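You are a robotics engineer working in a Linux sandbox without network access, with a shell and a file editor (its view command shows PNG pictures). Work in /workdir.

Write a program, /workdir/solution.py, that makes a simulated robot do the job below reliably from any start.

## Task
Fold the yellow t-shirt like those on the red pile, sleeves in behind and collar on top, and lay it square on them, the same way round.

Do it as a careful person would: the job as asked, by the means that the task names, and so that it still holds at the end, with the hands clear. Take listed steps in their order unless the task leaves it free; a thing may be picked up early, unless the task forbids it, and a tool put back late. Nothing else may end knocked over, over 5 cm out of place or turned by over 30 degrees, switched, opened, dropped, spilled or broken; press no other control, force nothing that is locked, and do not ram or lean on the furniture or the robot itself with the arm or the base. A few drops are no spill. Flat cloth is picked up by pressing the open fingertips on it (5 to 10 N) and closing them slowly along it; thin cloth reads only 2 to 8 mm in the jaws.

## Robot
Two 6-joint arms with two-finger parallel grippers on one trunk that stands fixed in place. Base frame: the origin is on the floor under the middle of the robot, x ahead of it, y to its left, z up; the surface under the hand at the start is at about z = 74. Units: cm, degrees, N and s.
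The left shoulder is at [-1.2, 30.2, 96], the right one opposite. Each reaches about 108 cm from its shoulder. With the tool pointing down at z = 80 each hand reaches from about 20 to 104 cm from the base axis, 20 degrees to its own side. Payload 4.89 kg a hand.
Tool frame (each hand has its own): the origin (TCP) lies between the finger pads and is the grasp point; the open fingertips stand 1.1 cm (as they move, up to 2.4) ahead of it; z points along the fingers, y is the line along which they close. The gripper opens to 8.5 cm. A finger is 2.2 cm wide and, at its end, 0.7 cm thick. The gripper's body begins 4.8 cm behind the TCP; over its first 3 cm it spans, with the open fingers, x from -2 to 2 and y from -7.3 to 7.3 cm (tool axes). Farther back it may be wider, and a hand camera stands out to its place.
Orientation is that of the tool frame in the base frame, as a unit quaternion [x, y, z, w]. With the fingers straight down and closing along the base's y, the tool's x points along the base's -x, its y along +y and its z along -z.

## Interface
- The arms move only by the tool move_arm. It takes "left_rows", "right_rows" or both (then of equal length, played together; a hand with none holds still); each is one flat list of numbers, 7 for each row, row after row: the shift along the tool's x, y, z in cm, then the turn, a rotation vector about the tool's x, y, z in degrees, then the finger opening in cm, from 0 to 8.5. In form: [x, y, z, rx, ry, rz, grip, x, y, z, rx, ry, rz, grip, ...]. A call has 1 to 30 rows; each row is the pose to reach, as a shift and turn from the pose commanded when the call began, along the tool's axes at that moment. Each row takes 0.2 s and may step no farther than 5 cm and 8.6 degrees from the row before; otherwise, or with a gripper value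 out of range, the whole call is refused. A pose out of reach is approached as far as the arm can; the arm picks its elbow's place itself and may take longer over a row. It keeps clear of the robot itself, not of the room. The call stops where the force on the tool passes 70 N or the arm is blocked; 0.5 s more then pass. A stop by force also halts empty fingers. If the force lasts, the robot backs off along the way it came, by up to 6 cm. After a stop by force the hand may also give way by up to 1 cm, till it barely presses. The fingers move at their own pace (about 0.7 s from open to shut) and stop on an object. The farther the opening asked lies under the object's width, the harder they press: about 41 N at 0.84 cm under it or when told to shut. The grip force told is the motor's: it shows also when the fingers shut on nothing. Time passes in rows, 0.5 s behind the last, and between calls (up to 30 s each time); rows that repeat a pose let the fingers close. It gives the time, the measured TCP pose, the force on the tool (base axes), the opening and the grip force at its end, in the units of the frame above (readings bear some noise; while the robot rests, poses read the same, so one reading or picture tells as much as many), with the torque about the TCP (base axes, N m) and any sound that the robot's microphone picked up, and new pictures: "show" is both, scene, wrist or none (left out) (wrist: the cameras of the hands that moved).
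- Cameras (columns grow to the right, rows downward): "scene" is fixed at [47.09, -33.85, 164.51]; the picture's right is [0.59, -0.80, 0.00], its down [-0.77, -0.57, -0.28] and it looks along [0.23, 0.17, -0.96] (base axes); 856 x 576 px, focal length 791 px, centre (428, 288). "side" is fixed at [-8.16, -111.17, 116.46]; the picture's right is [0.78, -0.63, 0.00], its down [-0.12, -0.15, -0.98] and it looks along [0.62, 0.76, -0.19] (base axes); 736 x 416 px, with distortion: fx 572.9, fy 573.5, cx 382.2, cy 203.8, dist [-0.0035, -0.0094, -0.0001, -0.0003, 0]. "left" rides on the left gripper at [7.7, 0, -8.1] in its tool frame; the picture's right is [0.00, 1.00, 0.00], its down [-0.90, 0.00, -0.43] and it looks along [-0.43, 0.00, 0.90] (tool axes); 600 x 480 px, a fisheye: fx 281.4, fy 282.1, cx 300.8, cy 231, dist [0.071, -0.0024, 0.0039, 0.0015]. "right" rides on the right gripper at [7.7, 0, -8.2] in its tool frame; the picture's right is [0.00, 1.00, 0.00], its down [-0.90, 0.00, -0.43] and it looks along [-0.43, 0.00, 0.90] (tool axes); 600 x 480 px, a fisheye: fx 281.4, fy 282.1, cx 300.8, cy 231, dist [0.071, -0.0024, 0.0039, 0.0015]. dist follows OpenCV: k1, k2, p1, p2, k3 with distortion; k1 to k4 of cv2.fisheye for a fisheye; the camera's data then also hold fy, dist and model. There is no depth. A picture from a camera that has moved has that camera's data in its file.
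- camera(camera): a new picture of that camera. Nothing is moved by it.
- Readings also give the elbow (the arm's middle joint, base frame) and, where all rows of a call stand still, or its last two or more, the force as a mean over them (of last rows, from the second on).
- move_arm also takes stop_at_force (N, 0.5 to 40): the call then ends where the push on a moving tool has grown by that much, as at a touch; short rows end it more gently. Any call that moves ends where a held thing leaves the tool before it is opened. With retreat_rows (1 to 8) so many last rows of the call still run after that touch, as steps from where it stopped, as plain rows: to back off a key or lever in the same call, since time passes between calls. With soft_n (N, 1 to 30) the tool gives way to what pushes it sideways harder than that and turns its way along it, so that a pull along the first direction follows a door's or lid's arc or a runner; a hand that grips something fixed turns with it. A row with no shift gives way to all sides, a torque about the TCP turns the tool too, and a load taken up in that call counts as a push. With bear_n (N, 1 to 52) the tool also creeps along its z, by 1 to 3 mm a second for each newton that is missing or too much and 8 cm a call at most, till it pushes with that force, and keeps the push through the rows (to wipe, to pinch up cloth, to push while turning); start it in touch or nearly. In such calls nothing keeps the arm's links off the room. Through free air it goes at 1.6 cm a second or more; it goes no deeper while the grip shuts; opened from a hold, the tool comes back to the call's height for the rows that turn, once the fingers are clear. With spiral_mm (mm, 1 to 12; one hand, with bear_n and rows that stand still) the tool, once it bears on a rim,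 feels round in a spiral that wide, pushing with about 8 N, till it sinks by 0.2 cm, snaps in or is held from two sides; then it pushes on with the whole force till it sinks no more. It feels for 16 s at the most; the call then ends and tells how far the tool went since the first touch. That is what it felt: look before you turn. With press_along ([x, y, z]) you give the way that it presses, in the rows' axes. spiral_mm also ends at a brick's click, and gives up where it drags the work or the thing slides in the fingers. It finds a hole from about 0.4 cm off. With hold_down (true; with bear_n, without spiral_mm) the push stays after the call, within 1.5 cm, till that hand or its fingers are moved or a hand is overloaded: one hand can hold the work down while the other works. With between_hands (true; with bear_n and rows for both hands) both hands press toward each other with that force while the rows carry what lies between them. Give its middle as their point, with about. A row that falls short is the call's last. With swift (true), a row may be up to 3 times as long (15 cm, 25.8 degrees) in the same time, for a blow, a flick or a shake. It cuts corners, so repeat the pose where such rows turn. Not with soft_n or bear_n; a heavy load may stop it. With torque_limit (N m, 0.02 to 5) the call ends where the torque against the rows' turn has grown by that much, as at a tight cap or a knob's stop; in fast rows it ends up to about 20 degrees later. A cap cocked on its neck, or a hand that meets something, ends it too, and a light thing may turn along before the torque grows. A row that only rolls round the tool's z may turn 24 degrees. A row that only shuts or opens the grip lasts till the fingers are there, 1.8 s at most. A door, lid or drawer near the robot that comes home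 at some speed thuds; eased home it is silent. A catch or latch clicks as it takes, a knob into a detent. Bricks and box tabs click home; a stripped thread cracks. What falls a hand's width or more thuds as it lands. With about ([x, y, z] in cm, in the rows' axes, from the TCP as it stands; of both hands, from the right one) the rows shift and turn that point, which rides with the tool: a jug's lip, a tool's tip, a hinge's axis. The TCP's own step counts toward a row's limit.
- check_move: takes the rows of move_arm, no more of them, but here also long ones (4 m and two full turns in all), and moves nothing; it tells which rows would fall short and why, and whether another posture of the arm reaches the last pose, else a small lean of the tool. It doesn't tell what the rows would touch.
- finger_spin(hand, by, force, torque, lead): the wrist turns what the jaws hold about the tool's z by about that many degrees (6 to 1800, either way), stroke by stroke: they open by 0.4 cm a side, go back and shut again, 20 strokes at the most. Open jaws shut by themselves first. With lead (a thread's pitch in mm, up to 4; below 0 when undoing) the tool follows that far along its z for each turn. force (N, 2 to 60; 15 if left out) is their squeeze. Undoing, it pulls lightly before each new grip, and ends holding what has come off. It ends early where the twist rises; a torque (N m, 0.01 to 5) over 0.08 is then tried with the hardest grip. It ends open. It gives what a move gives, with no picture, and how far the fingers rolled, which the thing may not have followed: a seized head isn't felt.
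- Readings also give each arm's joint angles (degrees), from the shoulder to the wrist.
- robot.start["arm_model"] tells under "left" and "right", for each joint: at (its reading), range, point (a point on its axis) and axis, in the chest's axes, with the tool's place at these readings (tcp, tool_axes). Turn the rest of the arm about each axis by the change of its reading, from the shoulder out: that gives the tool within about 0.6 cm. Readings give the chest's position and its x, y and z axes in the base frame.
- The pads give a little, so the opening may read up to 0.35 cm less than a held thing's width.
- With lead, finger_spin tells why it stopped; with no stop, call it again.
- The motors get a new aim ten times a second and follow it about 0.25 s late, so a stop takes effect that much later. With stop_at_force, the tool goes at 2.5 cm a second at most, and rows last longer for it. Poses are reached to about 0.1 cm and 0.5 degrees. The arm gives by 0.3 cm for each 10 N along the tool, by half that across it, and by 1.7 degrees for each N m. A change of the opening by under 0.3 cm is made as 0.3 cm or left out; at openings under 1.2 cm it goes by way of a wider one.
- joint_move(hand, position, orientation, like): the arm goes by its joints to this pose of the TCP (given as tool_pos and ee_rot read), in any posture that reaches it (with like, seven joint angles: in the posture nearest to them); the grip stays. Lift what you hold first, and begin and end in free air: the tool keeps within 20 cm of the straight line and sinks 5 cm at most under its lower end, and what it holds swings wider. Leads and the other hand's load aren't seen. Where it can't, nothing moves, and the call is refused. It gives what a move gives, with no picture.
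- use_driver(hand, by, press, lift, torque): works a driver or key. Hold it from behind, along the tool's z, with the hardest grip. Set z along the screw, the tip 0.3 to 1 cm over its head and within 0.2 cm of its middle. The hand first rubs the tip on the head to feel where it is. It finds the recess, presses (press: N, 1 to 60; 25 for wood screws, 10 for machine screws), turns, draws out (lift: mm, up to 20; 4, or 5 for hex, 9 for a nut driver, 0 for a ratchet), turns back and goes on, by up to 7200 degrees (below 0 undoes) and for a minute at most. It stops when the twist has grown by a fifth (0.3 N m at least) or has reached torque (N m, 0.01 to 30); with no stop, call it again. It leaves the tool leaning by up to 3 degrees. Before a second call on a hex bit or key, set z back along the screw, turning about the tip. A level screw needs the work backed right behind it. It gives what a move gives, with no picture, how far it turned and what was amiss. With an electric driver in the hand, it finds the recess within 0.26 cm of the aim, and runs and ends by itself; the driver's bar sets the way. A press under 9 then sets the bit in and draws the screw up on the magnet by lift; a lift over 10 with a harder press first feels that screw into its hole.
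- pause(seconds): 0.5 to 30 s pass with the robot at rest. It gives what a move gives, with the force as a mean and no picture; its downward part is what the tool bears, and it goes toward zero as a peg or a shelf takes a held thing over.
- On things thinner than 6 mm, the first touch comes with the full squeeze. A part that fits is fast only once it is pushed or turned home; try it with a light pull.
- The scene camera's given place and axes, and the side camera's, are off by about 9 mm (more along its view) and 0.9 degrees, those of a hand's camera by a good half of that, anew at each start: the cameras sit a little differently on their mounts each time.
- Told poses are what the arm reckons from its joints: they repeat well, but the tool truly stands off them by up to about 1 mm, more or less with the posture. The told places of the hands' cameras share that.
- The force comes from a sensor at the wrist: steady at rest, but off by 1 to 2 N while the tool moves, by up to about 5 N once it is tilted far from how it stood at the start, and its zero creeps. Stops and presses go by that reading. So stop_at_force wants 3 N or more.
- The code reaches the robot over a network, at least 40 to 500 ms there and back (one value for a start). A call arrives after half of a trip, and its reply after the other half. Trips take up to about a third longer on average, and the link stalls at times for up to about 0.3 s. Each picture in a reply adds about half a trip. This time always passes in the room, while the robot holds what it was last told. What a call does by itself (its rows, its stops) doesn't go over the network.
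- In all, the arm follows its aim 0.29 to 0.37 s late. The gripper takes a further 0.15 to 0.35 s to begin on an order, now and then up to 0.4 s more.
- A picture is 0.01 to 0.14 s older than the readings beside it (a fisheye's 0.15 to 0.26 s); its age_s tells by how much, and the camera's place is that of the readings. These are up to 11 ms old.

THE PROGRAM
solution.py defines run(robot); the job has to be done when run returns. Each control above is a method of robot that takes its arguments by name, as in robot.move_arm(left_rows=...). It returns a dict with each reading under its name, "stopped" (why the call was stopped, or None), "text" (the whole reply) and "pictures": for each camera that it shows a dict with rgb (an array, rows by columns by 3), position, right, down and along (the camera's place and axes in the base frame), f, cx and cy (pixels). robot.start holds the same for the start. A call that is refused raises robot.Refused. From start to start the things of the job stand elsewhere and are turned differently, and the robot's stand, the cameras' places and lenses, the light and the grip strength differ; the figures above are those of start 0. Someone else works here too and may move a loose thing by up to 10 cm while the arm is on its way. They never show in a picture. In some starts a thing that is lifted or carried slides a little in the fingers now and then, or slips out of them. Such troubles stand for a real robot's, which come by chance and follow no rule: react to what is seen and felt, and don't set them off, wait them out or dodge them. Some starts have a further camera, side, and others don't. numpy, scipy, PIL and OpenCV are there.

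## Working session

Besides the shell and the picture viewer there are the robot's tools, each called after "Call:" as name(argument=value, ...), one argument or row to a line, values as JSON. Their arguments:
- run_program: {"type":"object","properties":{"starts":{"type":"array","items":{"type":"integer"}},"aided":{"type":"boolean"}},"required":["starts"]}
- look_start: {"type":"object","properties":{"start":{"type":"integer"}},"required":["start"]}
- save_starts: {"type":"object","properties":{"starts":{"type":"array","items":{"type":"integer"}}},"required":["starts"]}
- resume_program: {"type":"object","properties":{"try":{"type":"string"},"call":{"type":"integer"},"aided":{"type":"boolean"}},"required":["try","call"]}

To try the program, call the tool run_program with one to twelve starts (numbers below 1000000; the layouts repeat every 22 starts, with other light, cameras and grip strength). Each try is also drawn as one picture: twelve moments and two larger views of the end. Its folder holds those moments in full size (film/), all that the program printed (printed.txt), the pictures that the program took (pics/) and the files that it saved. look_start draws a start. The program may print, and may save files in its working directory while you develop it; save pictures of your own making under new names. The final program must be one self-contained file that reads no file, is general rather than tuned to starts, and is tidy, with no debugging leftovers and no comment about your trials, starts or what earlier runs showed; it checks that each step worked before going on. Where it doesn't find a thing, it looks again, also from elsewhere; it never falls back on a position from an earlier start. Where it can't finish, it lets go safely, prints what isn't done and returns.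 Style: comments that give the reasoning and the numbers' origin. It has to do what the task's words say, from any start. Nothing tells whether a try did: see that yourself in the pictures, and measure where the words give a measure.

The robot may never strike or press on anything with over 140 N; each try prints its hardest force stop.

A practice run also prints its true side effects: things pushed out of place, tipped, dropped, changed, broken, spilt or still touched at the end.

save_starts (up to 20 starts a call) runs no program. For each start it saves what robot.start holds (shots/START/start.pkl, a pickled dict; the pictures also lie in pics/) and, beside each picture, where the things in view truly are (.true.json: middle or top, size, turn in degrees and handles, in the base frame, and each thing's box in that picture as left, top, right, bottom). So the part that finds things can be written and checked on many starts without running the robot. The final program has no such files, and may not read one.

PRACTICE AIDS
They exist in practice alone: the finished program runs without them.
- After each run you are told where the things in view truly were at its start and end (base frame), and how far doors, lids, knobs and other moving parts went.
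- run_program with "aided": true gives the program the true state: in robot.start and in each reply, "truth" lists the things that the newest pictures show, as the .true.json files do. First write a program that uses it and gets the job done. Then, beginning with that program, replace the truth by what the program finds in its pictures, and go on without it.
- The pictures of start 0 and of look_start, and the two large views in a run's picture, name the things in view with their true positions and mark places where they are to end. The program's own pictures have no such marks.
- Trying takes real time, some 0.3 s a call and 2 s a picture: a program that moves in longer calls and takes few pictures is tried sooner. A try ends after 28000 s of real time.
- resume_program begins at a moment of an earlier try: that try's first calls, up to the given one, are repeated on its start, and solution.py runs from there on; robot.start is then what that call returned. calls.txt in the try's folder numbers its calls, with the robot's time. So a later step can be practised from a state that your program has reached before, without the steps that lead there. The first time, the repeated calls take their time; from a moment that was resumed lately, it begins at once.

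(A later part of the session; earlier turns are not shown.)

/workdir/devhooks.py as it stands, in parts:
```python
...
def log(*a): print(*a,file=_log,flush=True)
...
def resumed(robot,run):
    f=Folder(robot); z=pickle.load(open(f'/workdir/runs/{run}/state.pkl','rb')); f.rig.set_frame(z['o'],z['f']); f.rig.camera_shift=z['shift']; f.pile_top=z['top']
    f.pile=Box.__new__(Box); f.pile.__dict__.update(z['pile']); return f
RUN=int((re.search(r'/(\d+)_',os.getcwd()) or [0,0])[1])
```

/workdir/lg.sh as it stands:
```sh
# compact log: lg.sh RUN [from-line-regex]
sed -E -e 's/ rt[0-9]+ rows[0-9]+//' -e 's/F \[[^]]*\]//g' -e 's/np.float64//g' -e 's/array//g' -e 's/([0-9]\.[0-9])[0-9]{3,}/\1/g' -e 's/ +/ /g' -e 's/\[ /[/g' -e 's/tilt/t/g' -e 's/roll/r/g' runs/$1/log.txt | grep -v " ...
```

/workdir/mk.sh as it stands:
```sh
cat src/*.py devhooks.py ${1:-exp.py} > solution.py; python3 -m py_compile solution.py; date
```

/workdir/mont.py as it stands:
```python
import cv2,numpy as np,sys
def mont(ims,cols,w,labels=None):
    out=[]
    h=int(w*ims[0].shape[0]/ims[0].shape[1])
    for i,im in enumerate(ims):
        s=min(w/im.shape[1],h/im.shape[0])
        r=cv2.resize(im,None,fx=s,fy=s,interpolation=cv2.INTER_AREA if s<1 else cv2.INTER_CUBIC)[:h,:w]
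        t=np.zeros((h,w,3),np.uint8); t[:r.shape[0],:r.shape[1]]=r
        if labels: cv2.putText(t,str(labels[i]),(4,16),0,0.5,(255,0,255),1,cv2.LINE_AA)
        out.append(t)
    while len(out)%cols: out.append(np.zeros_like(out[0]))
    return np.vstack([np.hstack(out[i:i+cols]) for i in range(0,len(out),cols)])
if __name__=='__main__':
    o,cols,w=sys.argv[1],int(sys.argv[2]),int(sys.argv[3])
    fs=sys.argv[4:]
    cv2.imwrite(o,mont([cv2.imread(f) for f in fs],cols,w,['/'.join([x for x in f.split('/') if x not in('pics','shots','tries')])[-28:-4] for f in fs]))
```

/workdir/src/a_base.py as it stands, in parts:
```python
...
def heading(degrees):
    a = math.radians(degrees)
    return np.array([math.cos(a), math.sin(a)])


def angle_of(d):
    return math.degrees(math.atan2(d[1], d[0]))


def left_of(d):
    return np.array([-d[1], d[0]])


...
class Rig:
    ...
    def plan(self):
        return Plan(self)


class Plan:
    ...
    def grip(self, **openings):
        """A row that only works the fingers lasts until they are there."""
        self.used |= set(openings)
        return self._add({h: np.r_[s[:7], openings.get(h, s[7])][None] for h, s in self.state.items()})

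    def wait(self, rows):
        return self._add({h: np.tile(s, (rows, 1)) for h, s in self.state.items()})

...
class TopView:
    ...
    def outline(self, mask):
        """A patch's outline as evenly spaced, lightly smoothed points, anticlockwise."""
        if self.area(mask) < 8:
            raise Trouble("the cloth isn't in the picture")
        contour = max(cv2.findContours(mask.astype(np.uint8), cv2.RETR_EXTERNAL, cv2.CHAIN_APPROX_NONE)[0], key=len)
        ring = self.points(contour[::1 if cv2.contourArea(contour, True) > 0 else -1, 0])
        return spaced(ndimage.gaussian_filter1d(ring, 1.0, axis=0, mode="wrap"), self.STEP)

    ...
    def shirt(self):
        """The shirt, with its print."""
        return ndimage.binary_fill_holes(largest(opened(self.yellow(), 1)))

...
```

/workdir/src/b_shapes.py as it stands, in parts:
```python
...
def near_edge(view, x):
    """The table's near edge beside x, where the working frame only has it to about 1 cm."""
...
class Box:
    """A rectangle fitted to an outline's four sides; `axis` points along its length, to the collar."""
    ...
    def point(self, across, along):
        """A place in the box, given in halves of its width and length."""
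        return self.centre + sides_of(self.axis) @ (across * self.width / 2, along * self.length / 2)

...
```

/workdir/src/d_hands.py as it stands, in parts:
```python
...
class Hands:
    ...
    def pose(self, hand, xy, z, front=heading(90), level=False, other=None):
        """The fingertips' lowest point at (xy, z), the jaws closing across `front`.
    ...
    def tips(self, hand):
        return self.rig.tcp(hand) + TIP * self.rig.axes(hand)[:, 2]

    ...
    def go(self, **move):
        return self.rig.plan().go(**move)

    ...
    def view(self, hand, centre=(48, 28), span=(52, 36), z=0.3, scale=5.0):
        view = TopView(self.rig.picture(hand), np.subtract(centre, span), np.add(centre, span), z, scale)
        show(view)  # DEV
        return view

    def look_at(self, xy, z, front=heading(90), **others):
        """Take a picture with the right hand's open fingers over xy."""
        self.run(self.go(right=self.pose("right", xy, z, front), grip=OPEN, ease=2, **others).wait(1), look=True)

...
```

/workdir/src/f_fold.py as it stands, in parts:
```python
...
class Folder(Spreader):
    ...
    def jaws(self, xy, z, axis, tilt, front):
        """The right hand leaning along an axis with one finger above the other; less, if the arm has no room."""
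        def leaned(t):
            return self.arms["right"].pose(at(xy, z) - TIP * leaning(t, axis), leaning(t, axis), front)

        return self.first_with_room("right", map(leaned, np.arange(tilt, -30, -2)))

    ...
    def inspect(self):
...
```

Call:
resume_program(
  try="038_start45",
  call=44,
  aided=true,
)

```text
start 45: the program ran to its end; ended at 225 s after 42 calls; force stops 0; side effects: none; picture: runs/039_start45/film.png
truly, at the start (base frame, cm): yellow t-shirt middle [67.7, -35.4, 76.6], its own corners (two of the hem, then the upper outer ends) [[62.4, -32.6, 74.6], [67.7, -31.7, 74.2], [65.7, -38.3, 74.1], [78.8, -26.0, 74.7]], the middle of its top edge [73.2, -36.1, 74.2], 20% lying open; folded red t-shirt middle [38.8, -66.1, 77.1], turned -128.0 degrees; folded red t-shirt middle [39.7, -67.2, 75.0], turned -130.0 degrees
truly, at the end (base frame, cm): yellow t-shirt middle [38.8, -66.6, 80.3], its own corners (two of the hem, then the upper outer ends) [[47.5, -66.6, 78.3], [39.8, -80.4, 76.8], [41.9, -70.1, 80.1], [44.0, -70.2, 79.6]], the middle of its top edge [45.6, -74.6, 79.1], 24% lying open; folded red t-shirt middle [38.8, -66.1, 77.1], turned -128.0 degrees; folded red t-shirt middle [39.7, -67.2, 75.0], turned -130.0 degrees
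final [-1.9  0.1 -0.4 -0.3] -1.4 -0.3
```

```bash
cd /workdir; sh lg.sh 039_start45 200 xx | sed -E 's/^(t[0-9.]+) l .* r \[/\1 r [/'; python3 - <<'EOF'
import glob,cv2
from mont import mont
ims=[];lab=[]
r='039_start45'
a=sorted(glob.glob(f'runs/{r}/pics/*_right.png')); b=sorted(glob.glob(f'runs/{r}/pics/*_side.png'))
print(len(a),len(b))
for f in a[-14:]: ims.append(cv2.imread(f)[0:400,100:500]); lab.append(f[-13:-10])
cv2.imwrite('v/a.png',mont(ims,5,330,lab))
cv2.imwrite('v/b.png',mont([cv2.imread(f) for f in b[-12:]],3,560,[f[-12:-9] for f in b[-12:]]))
EOF
```

```text
t182.4 r [35.1 15.1 23.9] t39 r47 w0.44 
 truth [37.7 19.9 6.2] [32.7 20.8 6.2] [36.3 17.8 17.8] [34.1 17.4 16.9] [33.5 18.1 5.7] 0.12 100.6
t184.1 r [35.1 15.1 23.9] t39 r47 w0.44 
 truth [37.7 20.2 6.3] [32.7 21. 6.3] [36.3 17.9 17.9] [34.1 17.4 16.9] [33.5 18.4 5.7] 0.12 100.6
t186.4 r [35.1 15.1 23.9] t20 r48 w0.44 
 truth [37.9 19. 5.8] [31.6 19.3 5.2] [36.4 17.3 17.5] [34.2 16.9 16.6] [33.4 17.1 5.4] 0.11 101.2
t188.7 r [35.1 15.1 23.9] t0 r51 w0.40 
 truth [38.1 17.9 5.4] [30.8 18.3 4.4] [36.5 16.7 17.2] [34.3 16.5 16.3] [33.4 16.4 5.1] 0.11 101.2
t191.6 r [35.1 15. 24. ] t39 r46 w0.40 
 truth [38.6 20.5 5. ] [30.1 20.1 4.5] [36.4 17.9 17.4] [34.1 17.5 16.4] [33.3 18.1 5.4] 0.12 100.6
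t193.8 r [35.1 15.2 23.9] t60 r54 w0.40 
 truth [40. 20.7 3.3] [25.4 16. 1.9] [35.9 18. 11.1] [34.4 17.8 9.7] [32.3 17.4 0.9] 0.13 99.7
t195.9 r [35.2 15. 24. ] t35 r46 w0.40 
 truth [40.1 19.4 3. ] [25.9 14.1 1.9] [36. 17.4 10.7] [34.5 17.1 9.5] [32.6 16.5 0.8] 0.12 100.8
t203.8 r [77.8 32.3 26.7] t0 r-76 w0.40 
 truth [74.2 27.2 5.1] [87.5 31.2 4.9] [77.4 30.9 12.6] [77.9 31.6 11.3] [79.5 32.9 3.4] 0.12 103.6
t205.9 r [78. 30.3 25.6] t19 r-74 w0.40 
 truth [73.3 27.2 4.4] [86.8 30.5 3.6] [77.4 29.8 11.5] [78. 30.5 10.2] [79.7 32. 2.6] 0.11 102.3
t208.2 r [78.1 30.3 25.7] t40 r-73 w0.40 
 truth [73.3 27.2 4.4] [87.1 30.7 3.7] [77.4 29.9 11.7] [77.9 30.6 10.4] [79.7 32.3 2.8] 0.11 101.8
t210.2 r [78.1 30.3 25.7] t54 r-75 w0.40 
 truth [73.3 27.2 4.4] [87.3 30.7 3.7] [77.3 30.1 11.6] [77.9 30.8 10.4] [79.6 32.6 3. ] 0.11 101.4
t211.9 r [78.4 27.5 20. ] t50 r-73 w0.40 
 truth [73.3 27.2 4.4] [86.5 30.4 2.7] [78.9 29.2 5.8] [78.7 30.5 4.6] [79.6 32.6 0.5] 0.12 95.9
t213.6 r [79.2 22.4 16.2] t37 r-68 w0.40 
 truth [73.3 27.1 4.4] [86.8 30.5 2.3] [79.2 29.4 5.6] [78.7 30.7 4.4] [79.6 32.6 0.6] 0.15 92.6
t215.5 r [80. 16.5 11.5] t20 r-66 w0.40 
 truth [73.3 27. 4.4] [86.9 30.5 2.2] [79.2 28.9 5.8] [78.8 30.4 4.7] [79.7 32.7 0.7] 0.19 88.1
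t217.3 r [80.9 10.6 5.3] t8 r-64 w0.40 
 truth [73.7 25.7 4.4] [88.2 29.8 2.6] [79.7 24.7 6.4] [79.3 26.8 6.1] [80.5 32.1 3.6] 0.23 86.0
t221.5 r [82.2 0.6 15.6] t14 r-65 w3.00 
 truth [73.8 24.5 4.4] [88.9 29. 2.9] [80.2 23.1 6.2] [78.8 24.6 5.7] [80.7 28.9 5.2] 0.24 85.1
t225.0 r [79.9 24.2 29.7] t0 r8 w8.52 
 truth [73.8 24.5 4.4] [88.9 29. 2.9] [80.2 23.1 6.2] [78.8 24.6 5.7] [80.7 28.9 5.2] 0.24 85.1
final [-1.9 0.1 -0.4 -0.3] -1.4 -0.2 -9.9
15 12
```

View /workdir/v/a.png

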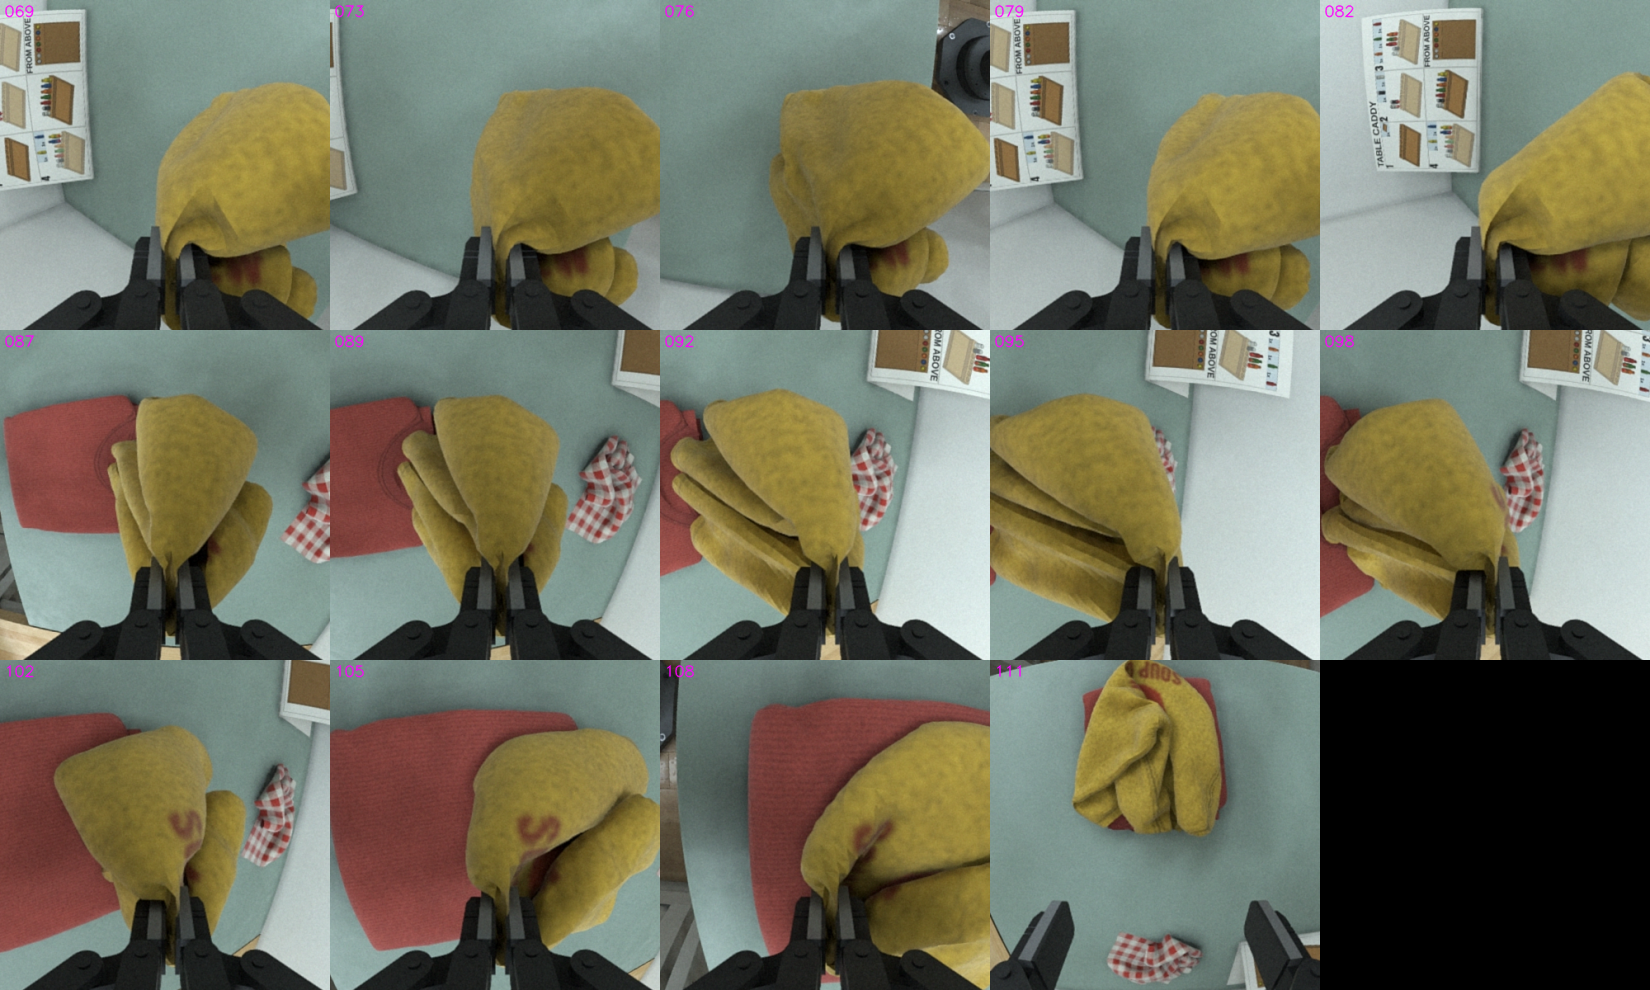

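View /workdir/v/b.png

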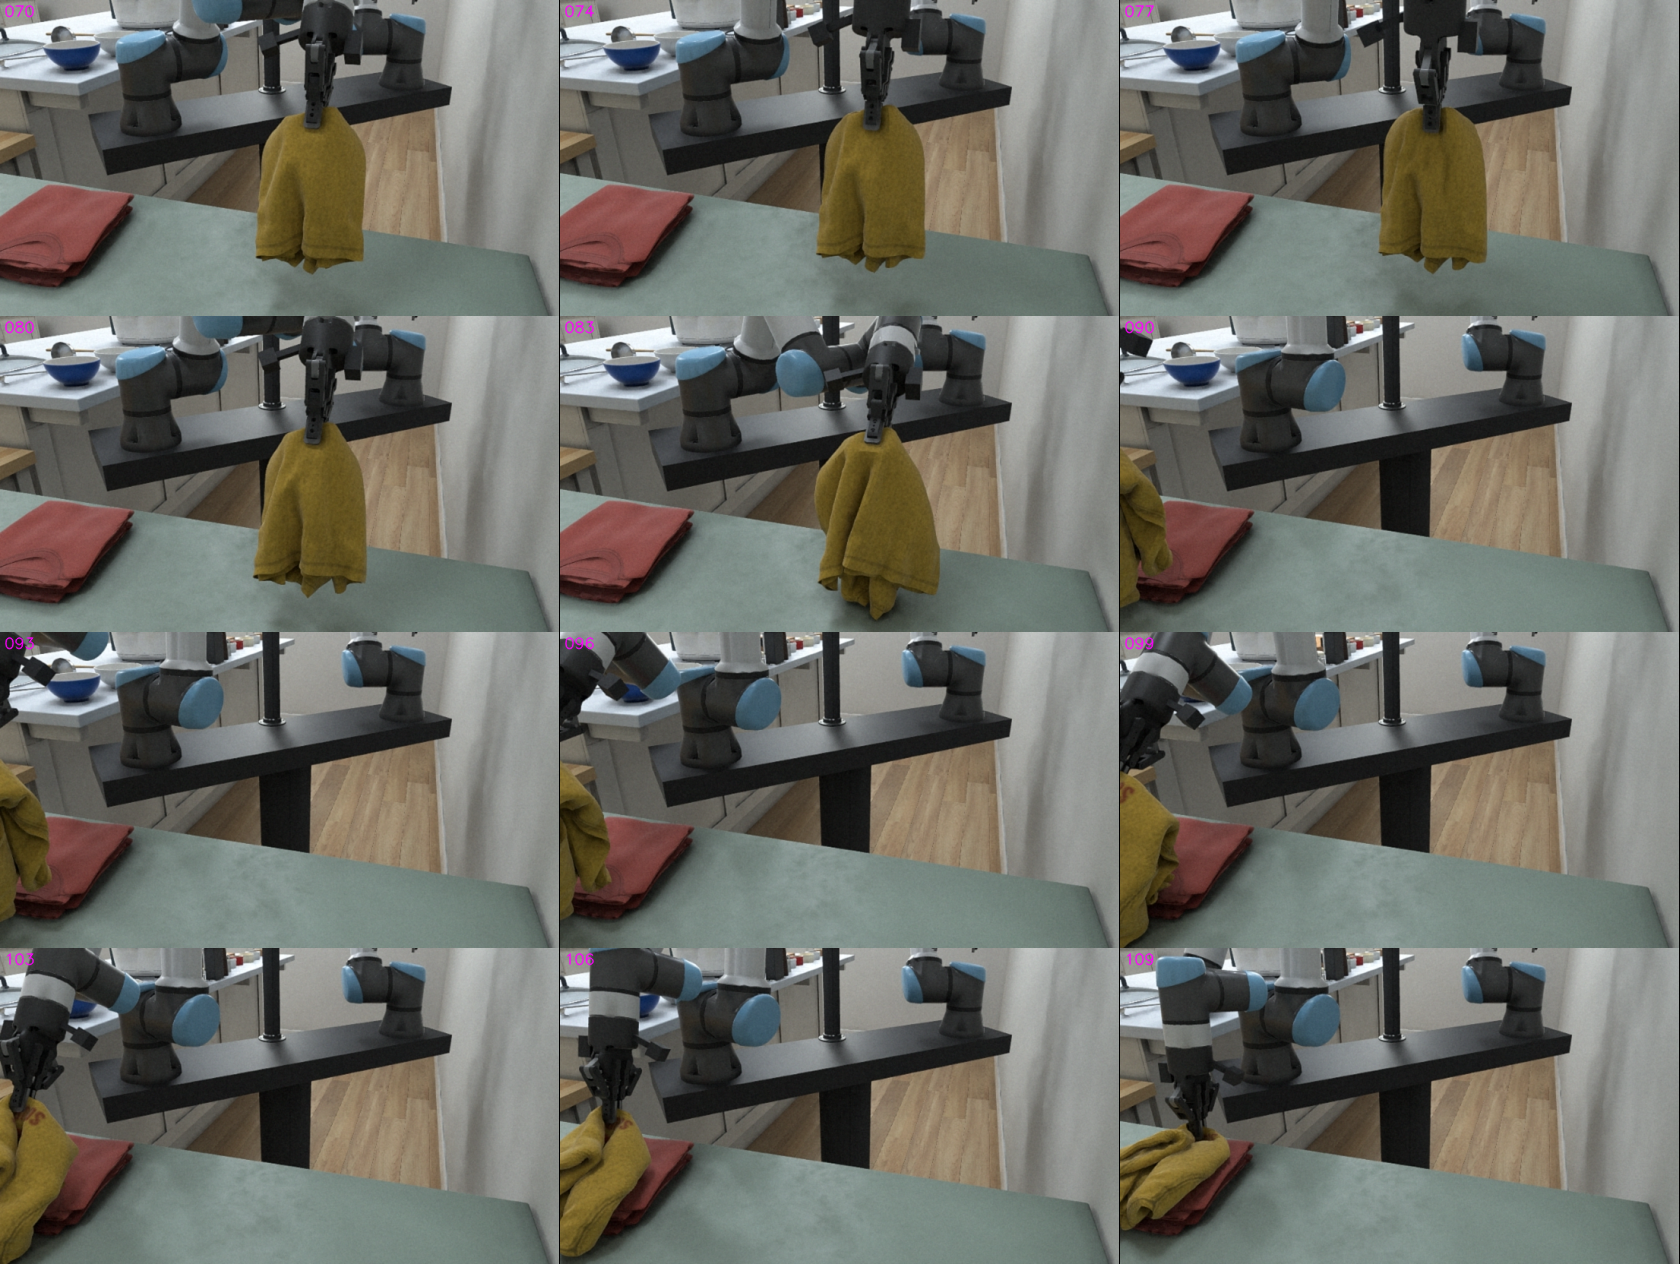

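```bash
cd /workdir; cat > exp.py <<'EOF'
TRIES=1
def run(robot):
    f=resumed(robot,'038_start45'); self=f
    axis=heading(92); side=left_of(axis); spot=f.tips('right')[:2]
    self.run(self.go(right=self.jaws(spot-3.8*axis,0.6,axis,73,side),speed=10))
    self.run(self.rig.plan().grip(right=7.0).go(right=[self.jaws(spot-11*axis,-2,axis,73,side),self.jaws(spot-13*axis,20,axis,35,side)]))
    robot.camera(camera='side')
    self.look_at((32, 10), 36); view = self.view("right", (30, 10), (34, 26), 1.5, 8.0)
    packet = Box(view.outline(view.shirt()), axis); edge = near_edge(view, packet.centre[0])
    spot = packet.centre + axis * (edge - 0.6 - packet.centre[1]) / axis[1]
    depth, hang = (spot - packet.point(0, -1)) @ axis, (packet.point(0, 1) - spot) @ axis
    log("packet", packet.centre, angle_of(packet.axis), packet.width, packet.length, "edge", edge, depth, hang)
    self.run(self.go(right=[self.jaws(spot - (depth + 8) * axis, 20, axis, 35, side), self.jaws(spot - (depth + 3) * axis, -3.5, axis, 76, side)], ease=2).wait(1),look=True)
    self.run(self.go(right=self.jaws(spot-2.5*axis, -1.8, axis, 76, side), speed=12).wait(1),look=True)
    self.run(self.go(right=self.jaws(spot, 0.6, axis, 76, side), speed=12).wait(1),look=True)
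    self.run(self.rig.plan().grip(right=0.0), look=True)
    self.run(self.go(right=[self.jaws(spot + 0.8 * hang * (1 - math.cos(a)) * axis, (hang + 5) * math.sin(a), axis, tilt, side)
                                for a, tilt in zip(np.radians([20, 45, 70, 90]), (62, 42, 18, 0))], speed=18, ease=3),look=True)
    robot.camera(camera='side')
    pile, top = self.pile, self.pile_top
    def above(run, z, tilt):
        return self.jaws(pile.centre + pile.axis * (pile.length / 2 - 0.4 - hang + run), top + z, pile.axis, tilt, -left_of(pile.axis))
    hover = above(hang + 3, hang + 4, 0)
    halfway = self.pose("right", (self.tips("right")[:2] + hover[:2]) / 2, top + hang + 5)
    self.run(self.go(right=[halfway, hover], ease=6).wait(2), look=True)
    path = [above(run * (hang + 3), 1.5 + z * hang, tilt)
                for run, z, tilt in ((0.82, 0.84, 10), (0.55, 0.62, 26), (0.27, 0.33, 42), (0, 0, 50))]
    self.run(self.go(right=path, speed=14, ease=2),look=True);  robot.camera(camera='side')
    depth = pile.length + 2 - hang
    self.run(self.rig.plan().grip(right=3.0).go(right=[above(-depth - 1, 3, 44), above(-depth - 3, 12, 20)], speed=12))
    f.inspect();  robot.camera(camera='side')
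EOF
sh mk.sh
cat > pv.py <<'EOF'
"""pv.py RUN N [cols]: last N pictures of any camera"""
import glob,cv2,sys
from mont import mont
r=sys.argv[1]; n=int(sys.argv[2]); c=int(sys.argv[3]) if len(sys.argv)>3 else 4
a=sorted(glob.glob(f'runs/{r}/pics/*.png'))[-n:]; ims=[]
for f in a:
    im=cv2.imread(f); h,w=im.shape[:2]
    ims.append(cv2.resize(im[:, :int(h*1.25)] if 'side' in f else im,(600,480)))
cv2.imwrite('v/a.png',mont(ims,c,1680//c,[f.split('/')[-1][:-4] for f in a]))
EOF
```

```text
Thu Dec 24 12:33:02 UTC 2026
```

Call:
resume_program(
  try="038_start45",
  call=44,
  aided=true,
)

```text
start 45: the program ran to its end; ended at 219 s after 16 calls; force stops 0; side effects: none; picture: runs/040_start45/film.png
truly, at the start (base frame, cm): yellow t-shirt middle [67.7, -35.4, 76.6], its own corners (two of the hem, then the upper outer ends) [[62.4, -32.6, 74.6], [67.7, -31.7, 74.2], [65.7, -38.3, 74.1], [78.8, -26.0, 74.7]], the middle of its top edge [73.2, -36.1, 74.2], 20% lying open; folded red t-shirt middle [38.8, -66.1, 77.1], turned -128.0 degrees; folded red t-shirt middle [39.7, -67.2, 75.0], turned -130.0 degrees
truly, at the end (base frame, cm): yellow t-shirt middle [40.6, -67.2, 80.4], its own corners (two of the hem, then the upper outer ends) [[49.5, -68.6, 78.7], [45.1, -71.7, 79.1], [39.0, -64.0, 78.9], [39.3, -66.7, 79.2]], the middle of its top edge [48.3, -72.5, 79.9], 19% lying open; folded red t-shirt middle [38.8, -66.1, 77.1], turned -128.0 degrees; folded red t-shirt middle [39.7, -67.2, 75.0], turned -130.0 degrees
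final [ 0.6 -0.6 -6.3  1.4] 0.1 -4.7
```

```bash
cd /workdir; sh lg.sh 040_start45 200 xx | sed -E 's/^(t[0-9.]+) l .* r \[/\1 r [/'; python3 pv.py 040_start45 12
```

```text
t180.2 r [36.2 -4. 0.5] t73 r29 w0.44 
 truth [41.3 13.6 0.9] [31.8 13.6 0.6] [37.6 2.4 1.3] [35.4 3.4 0.8] [36.1 14.6 0.3] 0.27 77.8
t183.7 r [36.5 -13.2 20. ] t34 r12 w7.04 
 truth [41. 12.4 0.9] [31.6 11.9 0.6] [37.6 1.2 1.2] [35.4 2.3 0.8] [35.8 13.5 0.3] 0.23 77.9
t187.7 r [32. 10. 36.] t0 r-47 w8.52 
 truth [41. 12.4 0.9] [31.6 11.9 0.6] [37.6 1.2 1.2] [35.4 2.3 0.8] [35.8 13.5 0.3] 0.23 77.9
packet [36. 5.7] 90.1 23.0 16.8 edge 0.4 2.5 14.2
t193.1 r [36.2 -5.7 -3.5] t75 r25 w8.52 
 truth [41. 12.4 0.9] [31.6 11.9 0.6] [37.6 1.2 1.2] [35.4 2.3 0.8] [35.8 13.5 0.3] 0.23 77.9
t194.5 r [36.3 -2.7 -1.8] t75 r36 w8.52 
 truth [41. 12.4 0.9] [31.6 11.9 0.6] [37.6 1.2 1.2] [35.4 2.3 0.8] [35.8 13.5 0.3] 0.23 77.9
t195.8 r [36.2 -0.2 0.6] t75 r44 w8.52 
 truth [41. 12.4 0.9] [31.6 11.9 0.6] [37.6 1.2 1.2] [35.4 2.3 0.8] [35.8 13.5 0.3] 0.22 77.9
t197.9 r [36.2 -0.3 0.6] t76 r44 w0.88 
 truth [41. 12.3 0.9] [31.6 11.6 0.6] [37.6 1.1 0.7] [35.6 2.1 0.6] [35.9 13.3 0.3] 0.21 77.9
t201.7 r [35.8 11.4 19.3] t0 r48 w0.72 
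 truth [39.7 14.2 5.8] [34.6 14.4 7.1] [37.2 11.8 17.8] [35.5 11.9 16.7] [36.4 13. 5.4] 0.12 95.5
t208.6 r [77.8 32.4 22.1] t0 r-76 w0.60 
 truth [74.3 28.7 7.6] [79.1 29.1 9. ] [76.2 31.8 20.4] [77.9 32. 19.1] [76.8 30.9 7.7] 0.12 98.2
t211.9 r [80.1 15.4 5.4] t18 r-66 w0.60 
 truth [74. 27.1 4.9] [79.1 26.1 5.4] [78.1 16.5 4.7] [79.9 18.6 4.9] [77.4 28.9 6.3] 0.17 87.1
t215.6 r [82.2 0.8 15.6] t14 r-65 w3.00 
 truth [73.7 27.3 4.8] [79.1 26.5 5.2] [78. 16.7 5. ] [79.7 18.8 5.3] [77.3 29.3 6. ] 0.19 86.5
t219.1 r [79.8 24.2 29.6] t0 r8 w8.52 
 truth [73.7 27.3 4.8] [79.1 26.5 5.2] [78. 16.7 5. ] [79.7 18.8 5.3] [77.3 29.3 6. ] 0.19 86.5
final [0.6 -0.6 -6.3 1.4] 0.1 -4.7 6.8
```

View /workdir/v/a.png

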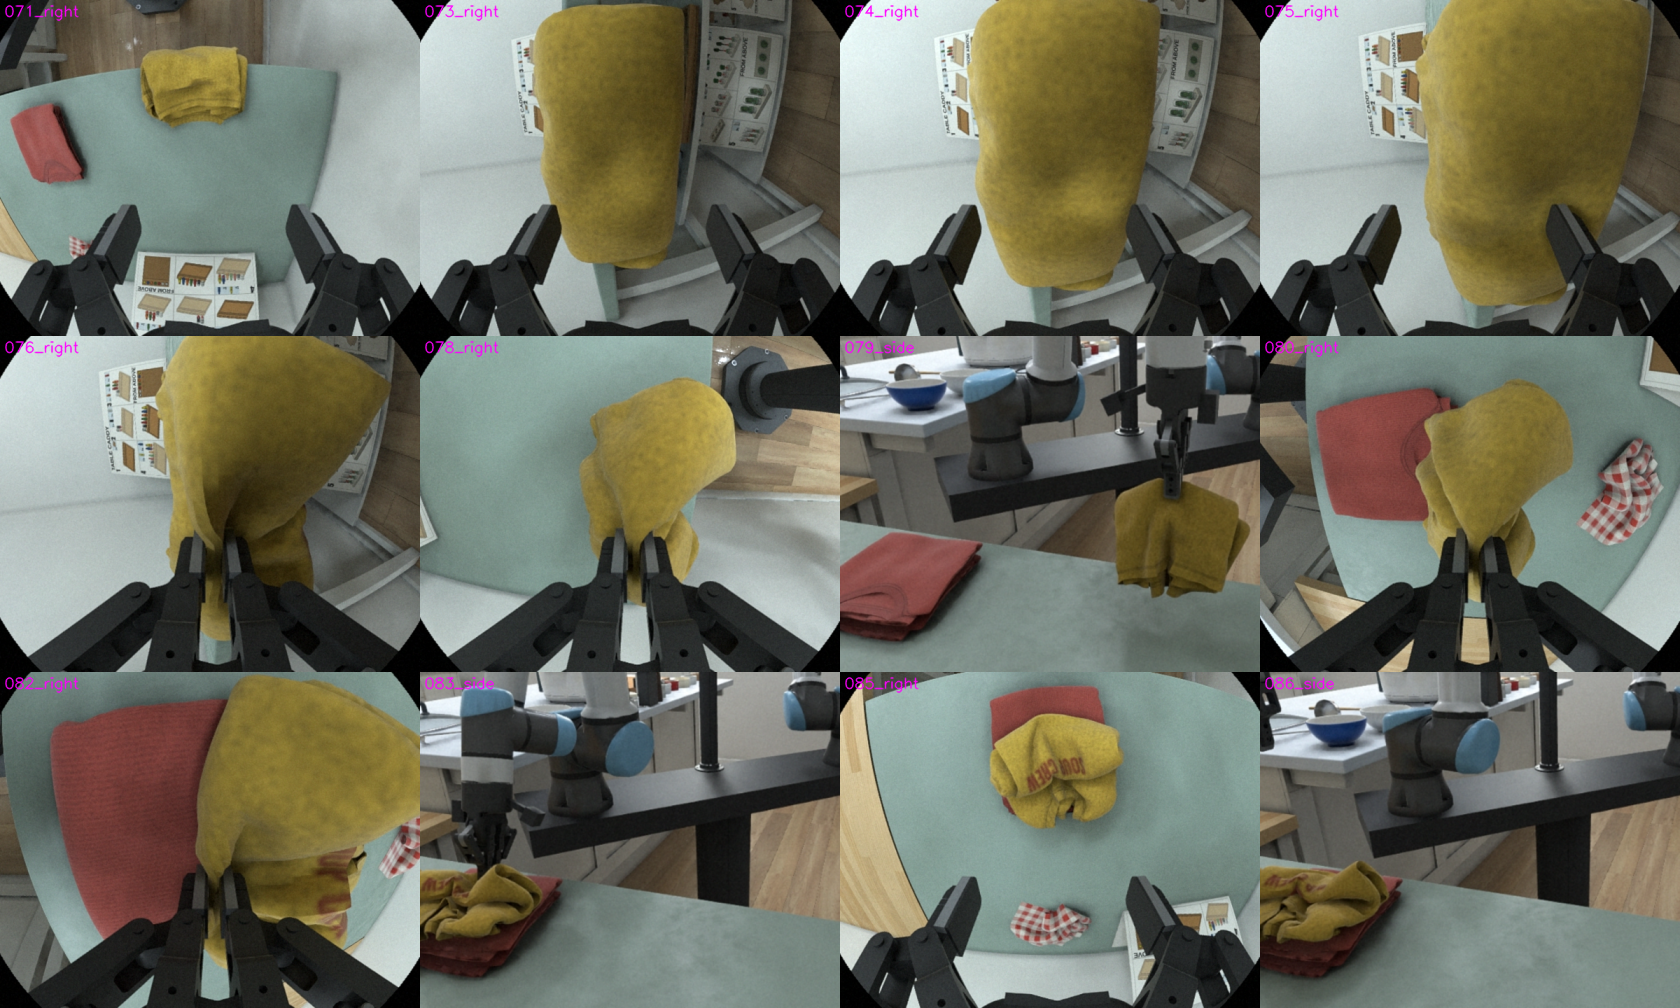

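```bash
cd /workdir; cat > exp.py <<'EOF'
TRIES=1
def run(robot):
    f=resumed(robot,'038_start45'); self=f
    axis=heading(92); side=left_of(axis); spot=f.tips('right')[:2]
    self.run(self.go(right=self.jaws(spot-0.7*axis,0.6,axis,73,side),speed=10))
    self.run(self.rig.plan().grip(right=8.5).go(right=[self.jaws(spot-9*axis,-1,axis,73,side)]),look=True)
    edge=np.array([spot[0],0.4]); hang=17.2
    for x,z in ((-6.5,-1.8),(1.6,-0.6),(0.3,2.7)):
        self.run(self.go(right=self.jaws(edge+x*axis, z, axis, 73, side), speed=10).wait(1),look=True)
    self.run(self.rig.plan().grip(right=0.0), look=True)
    spot=edge+0.3*axis
    self.run(self.go(right=[self.jaws(spot + 0.8 * hang * (1 - math.cos(a)) * axis, (hang + 5) * math.sin(a), axis, tilt, side)
                                for a, tilt in zip(np.radians([20, 45, 70, 90]), (62, 42, 18, 0))], speed=18, ease=3),look=True)
    robot.camera(camera='side')
    pile, top = self.pile, self.pile_top
    def above(run, z, tilt):
        return self.jaws(pile.centre + pile.axis * (pile.length / 2 - 0.4 - hang + run), top + z, pile.axis, tilt, -left_of(pile.axis))
    hover = above(hang + 3, hang + 4, 0)
    halfway = self.pose("right", (self.tips("right")[:2] + hover[:2]) / 2, top + hang + 5)
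    self.run(self.go(right=[halfway, hover], ease=6).wait(2), look=True)
    path = [above(run * (hang + 3), 1.5 + z * hang, tilt)
                for run, z, tilt in ((0.82, 0.84, 10), (0.55, 0.62, 26), (0.27, 0.33, 42), (0, 0, 50))]
    self.run(self.go(right=path, speed=14, ease=2),look=True);  robot.camera(camera='side')
    depth = pile.length + 2 - hang
    self.run(self.rig.plan().grip(right=3.0).go(right=[above(-depth - 1, 3, 44), above(-depth - 3, 12, 20)], speed=12))
    f.inspect();  robot.camera(camera='side')
EOF
sh mk.sh
```

```text
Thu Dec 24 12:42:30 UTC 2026
```

Call:
resume_program(
  try="038_start45",
  call=44,
  aided=true,
)

```text
start 45: the program ran to its end; ended at 211 s after 15 calls; force stops 0; side effects: none; picture: runs/041_start45/film.png
truly, at the start (base frame, cm): yellow t-shirt middle [67.7, -35.4, 76.6], its own corners (two of the hem, then the upper outer ends) [[62.4, -32.6, 74.6], [67.7, -31.7, 74.2], [65.7, -38.3, 74.1], [78.8, -26.0, 74.7]], the middle of its top edge [73.2, -36.1, 74.2], 20% lying open; folded red t-shirt middle [38.8, -66.1, 77.1], turned -128.0 degrees; folded red t-shirt middle [39.7, -67.2, 75.0], turned -130.0 degrees
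truly, at the end (base frame, cm): yellow t-shirt middle [37.3, -65.2, 80.1], its own corners (two of the hem, then the upper outer ends) [[47.5, -62.8, 79.2], [37.0, -79.8, 76.1], [39.7, -65.9, 79.6], [40.7, -67.8, 79.9]], the middle of its top edge [46.1, -66.0, 78.3], 25% lying open; folded red t-shirt middle [38.8, -66.1, 77.1], turned -128.0 degrees; folded red t-shirt middle [39.7, -67.2, 75.0], turned -130.0 degrees
final [-0.4 -0.3  1.8 -1.7] -0.7 0.2
```

```bash
cd /workdir; sh lg.sh 041_start45 200 xx | sed -E 's/^(t[0-9.]+) l .* r \[/\1 r [/'; python3 pv.py 041_start45 12
```

```text
t180.0 r [36.1 -0.9 0.6] t72 r37 w0.44 
 truth [40.9 16.6 0.9] [31.4 16.5 0.6] [37.4 5.5 1.3] [35.2 6.5 0.8] [35.7 17.6 0.3] 0.28 77.8
t182.7 r [36.3 -9.3 -1. ] t73 r9 w8.52 
 truth [40.9 16.6 0.9] [31.4 16.5 0.6] [37.4 5.5 1.3] [35.2 6.5 0.8] [35.7 17.6 0.3] 0.28 77.8
t184.2 r [36.3 -6.1 -1.8] t72 r22 w8.52 
 truth [40.9 16.6 0.9] [31.4 16.5 0.6] [37.4 5.5 1.3] [35.2 6.5 0.8] [35.7 17.6 0.3] 0.28 77.8
t186.2 r [36.1 2.1 -0.6] t72 r44 w8.52 
 truth [40.9 16.6 0.9] [31.4 16.5 0.6] [37.4 5.5 1.3] [35.2 6.5 0.8] [35.7 17.6 0.3] 0.28 77.8
t187.5 r [36.1 0.6 2.7] t72 r41 w8.52 
 truth [40.9 16.6 0.9] [31.4 16.5 0.6] [37.4 5.5 1.3] [35.2 6.5 0.8] [35.7 17.6 0.3] 0.29 77.8
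t189.2 r [36.1 0.6 2.7] t72 r41 w0.48 
 truth [40.9 16.8 0.8] [31.4 16.5 0.6] [37.4 5.7 1.3] [35.2 6.5 0.8] [35.7 17.6 0.3] 0.27 78.3
t192.8 r [35.6 14.4 22.2] t0 r50 w0.44 
 truth [41.3 15.7 2.3] [32.3 18.1 4.1] [36.6 14.9 16. ] [34.6 16. 15.1] [36.6 19. 4.5] 0.11 100.2
t200.5 r [77.8 32.6 24.9] t0 r-76 w0.44 
 truth [72.1 26. 4.8] [83.8 28.4 4.4] [76.4 31. 14.2] [77.4 31.4 12.8] [74.2 27.4 4.5] 0.12 102.8
t203.9 r [80.4 12.4 5.4] t12 r-65 w0.44 
 truth [70.7 24.3 5.5] [85.5 28.9 4.8] [78.6 22.7 5.7] [78.9 25.4 5.9] [73.6 27. 4.4] 0.2 87.6
t206.9 r [82.2 0.9 15.6] t14 r-65 w3.04 
 truth [71.1 21.8 5.3] [90.5 26.6 2.2] [78.9 18.5 5.7] [79.5 20.6 6. ] [74.4 23.1 4.4] 0.25 85.0
t210.4 r [79.7 24.2 29.6] t0 r8 w8.48 
 truth [71.1 21.8 5.3] [90.5 26.6 2.2] [78.9 18.5 5.7] [79.5 20.6 6. ] [74.4 23.1 4.4] 0.25 85.0
final [-0.4 -0.3 1.8 -1.7] -0.7 0.1 -4.1
```

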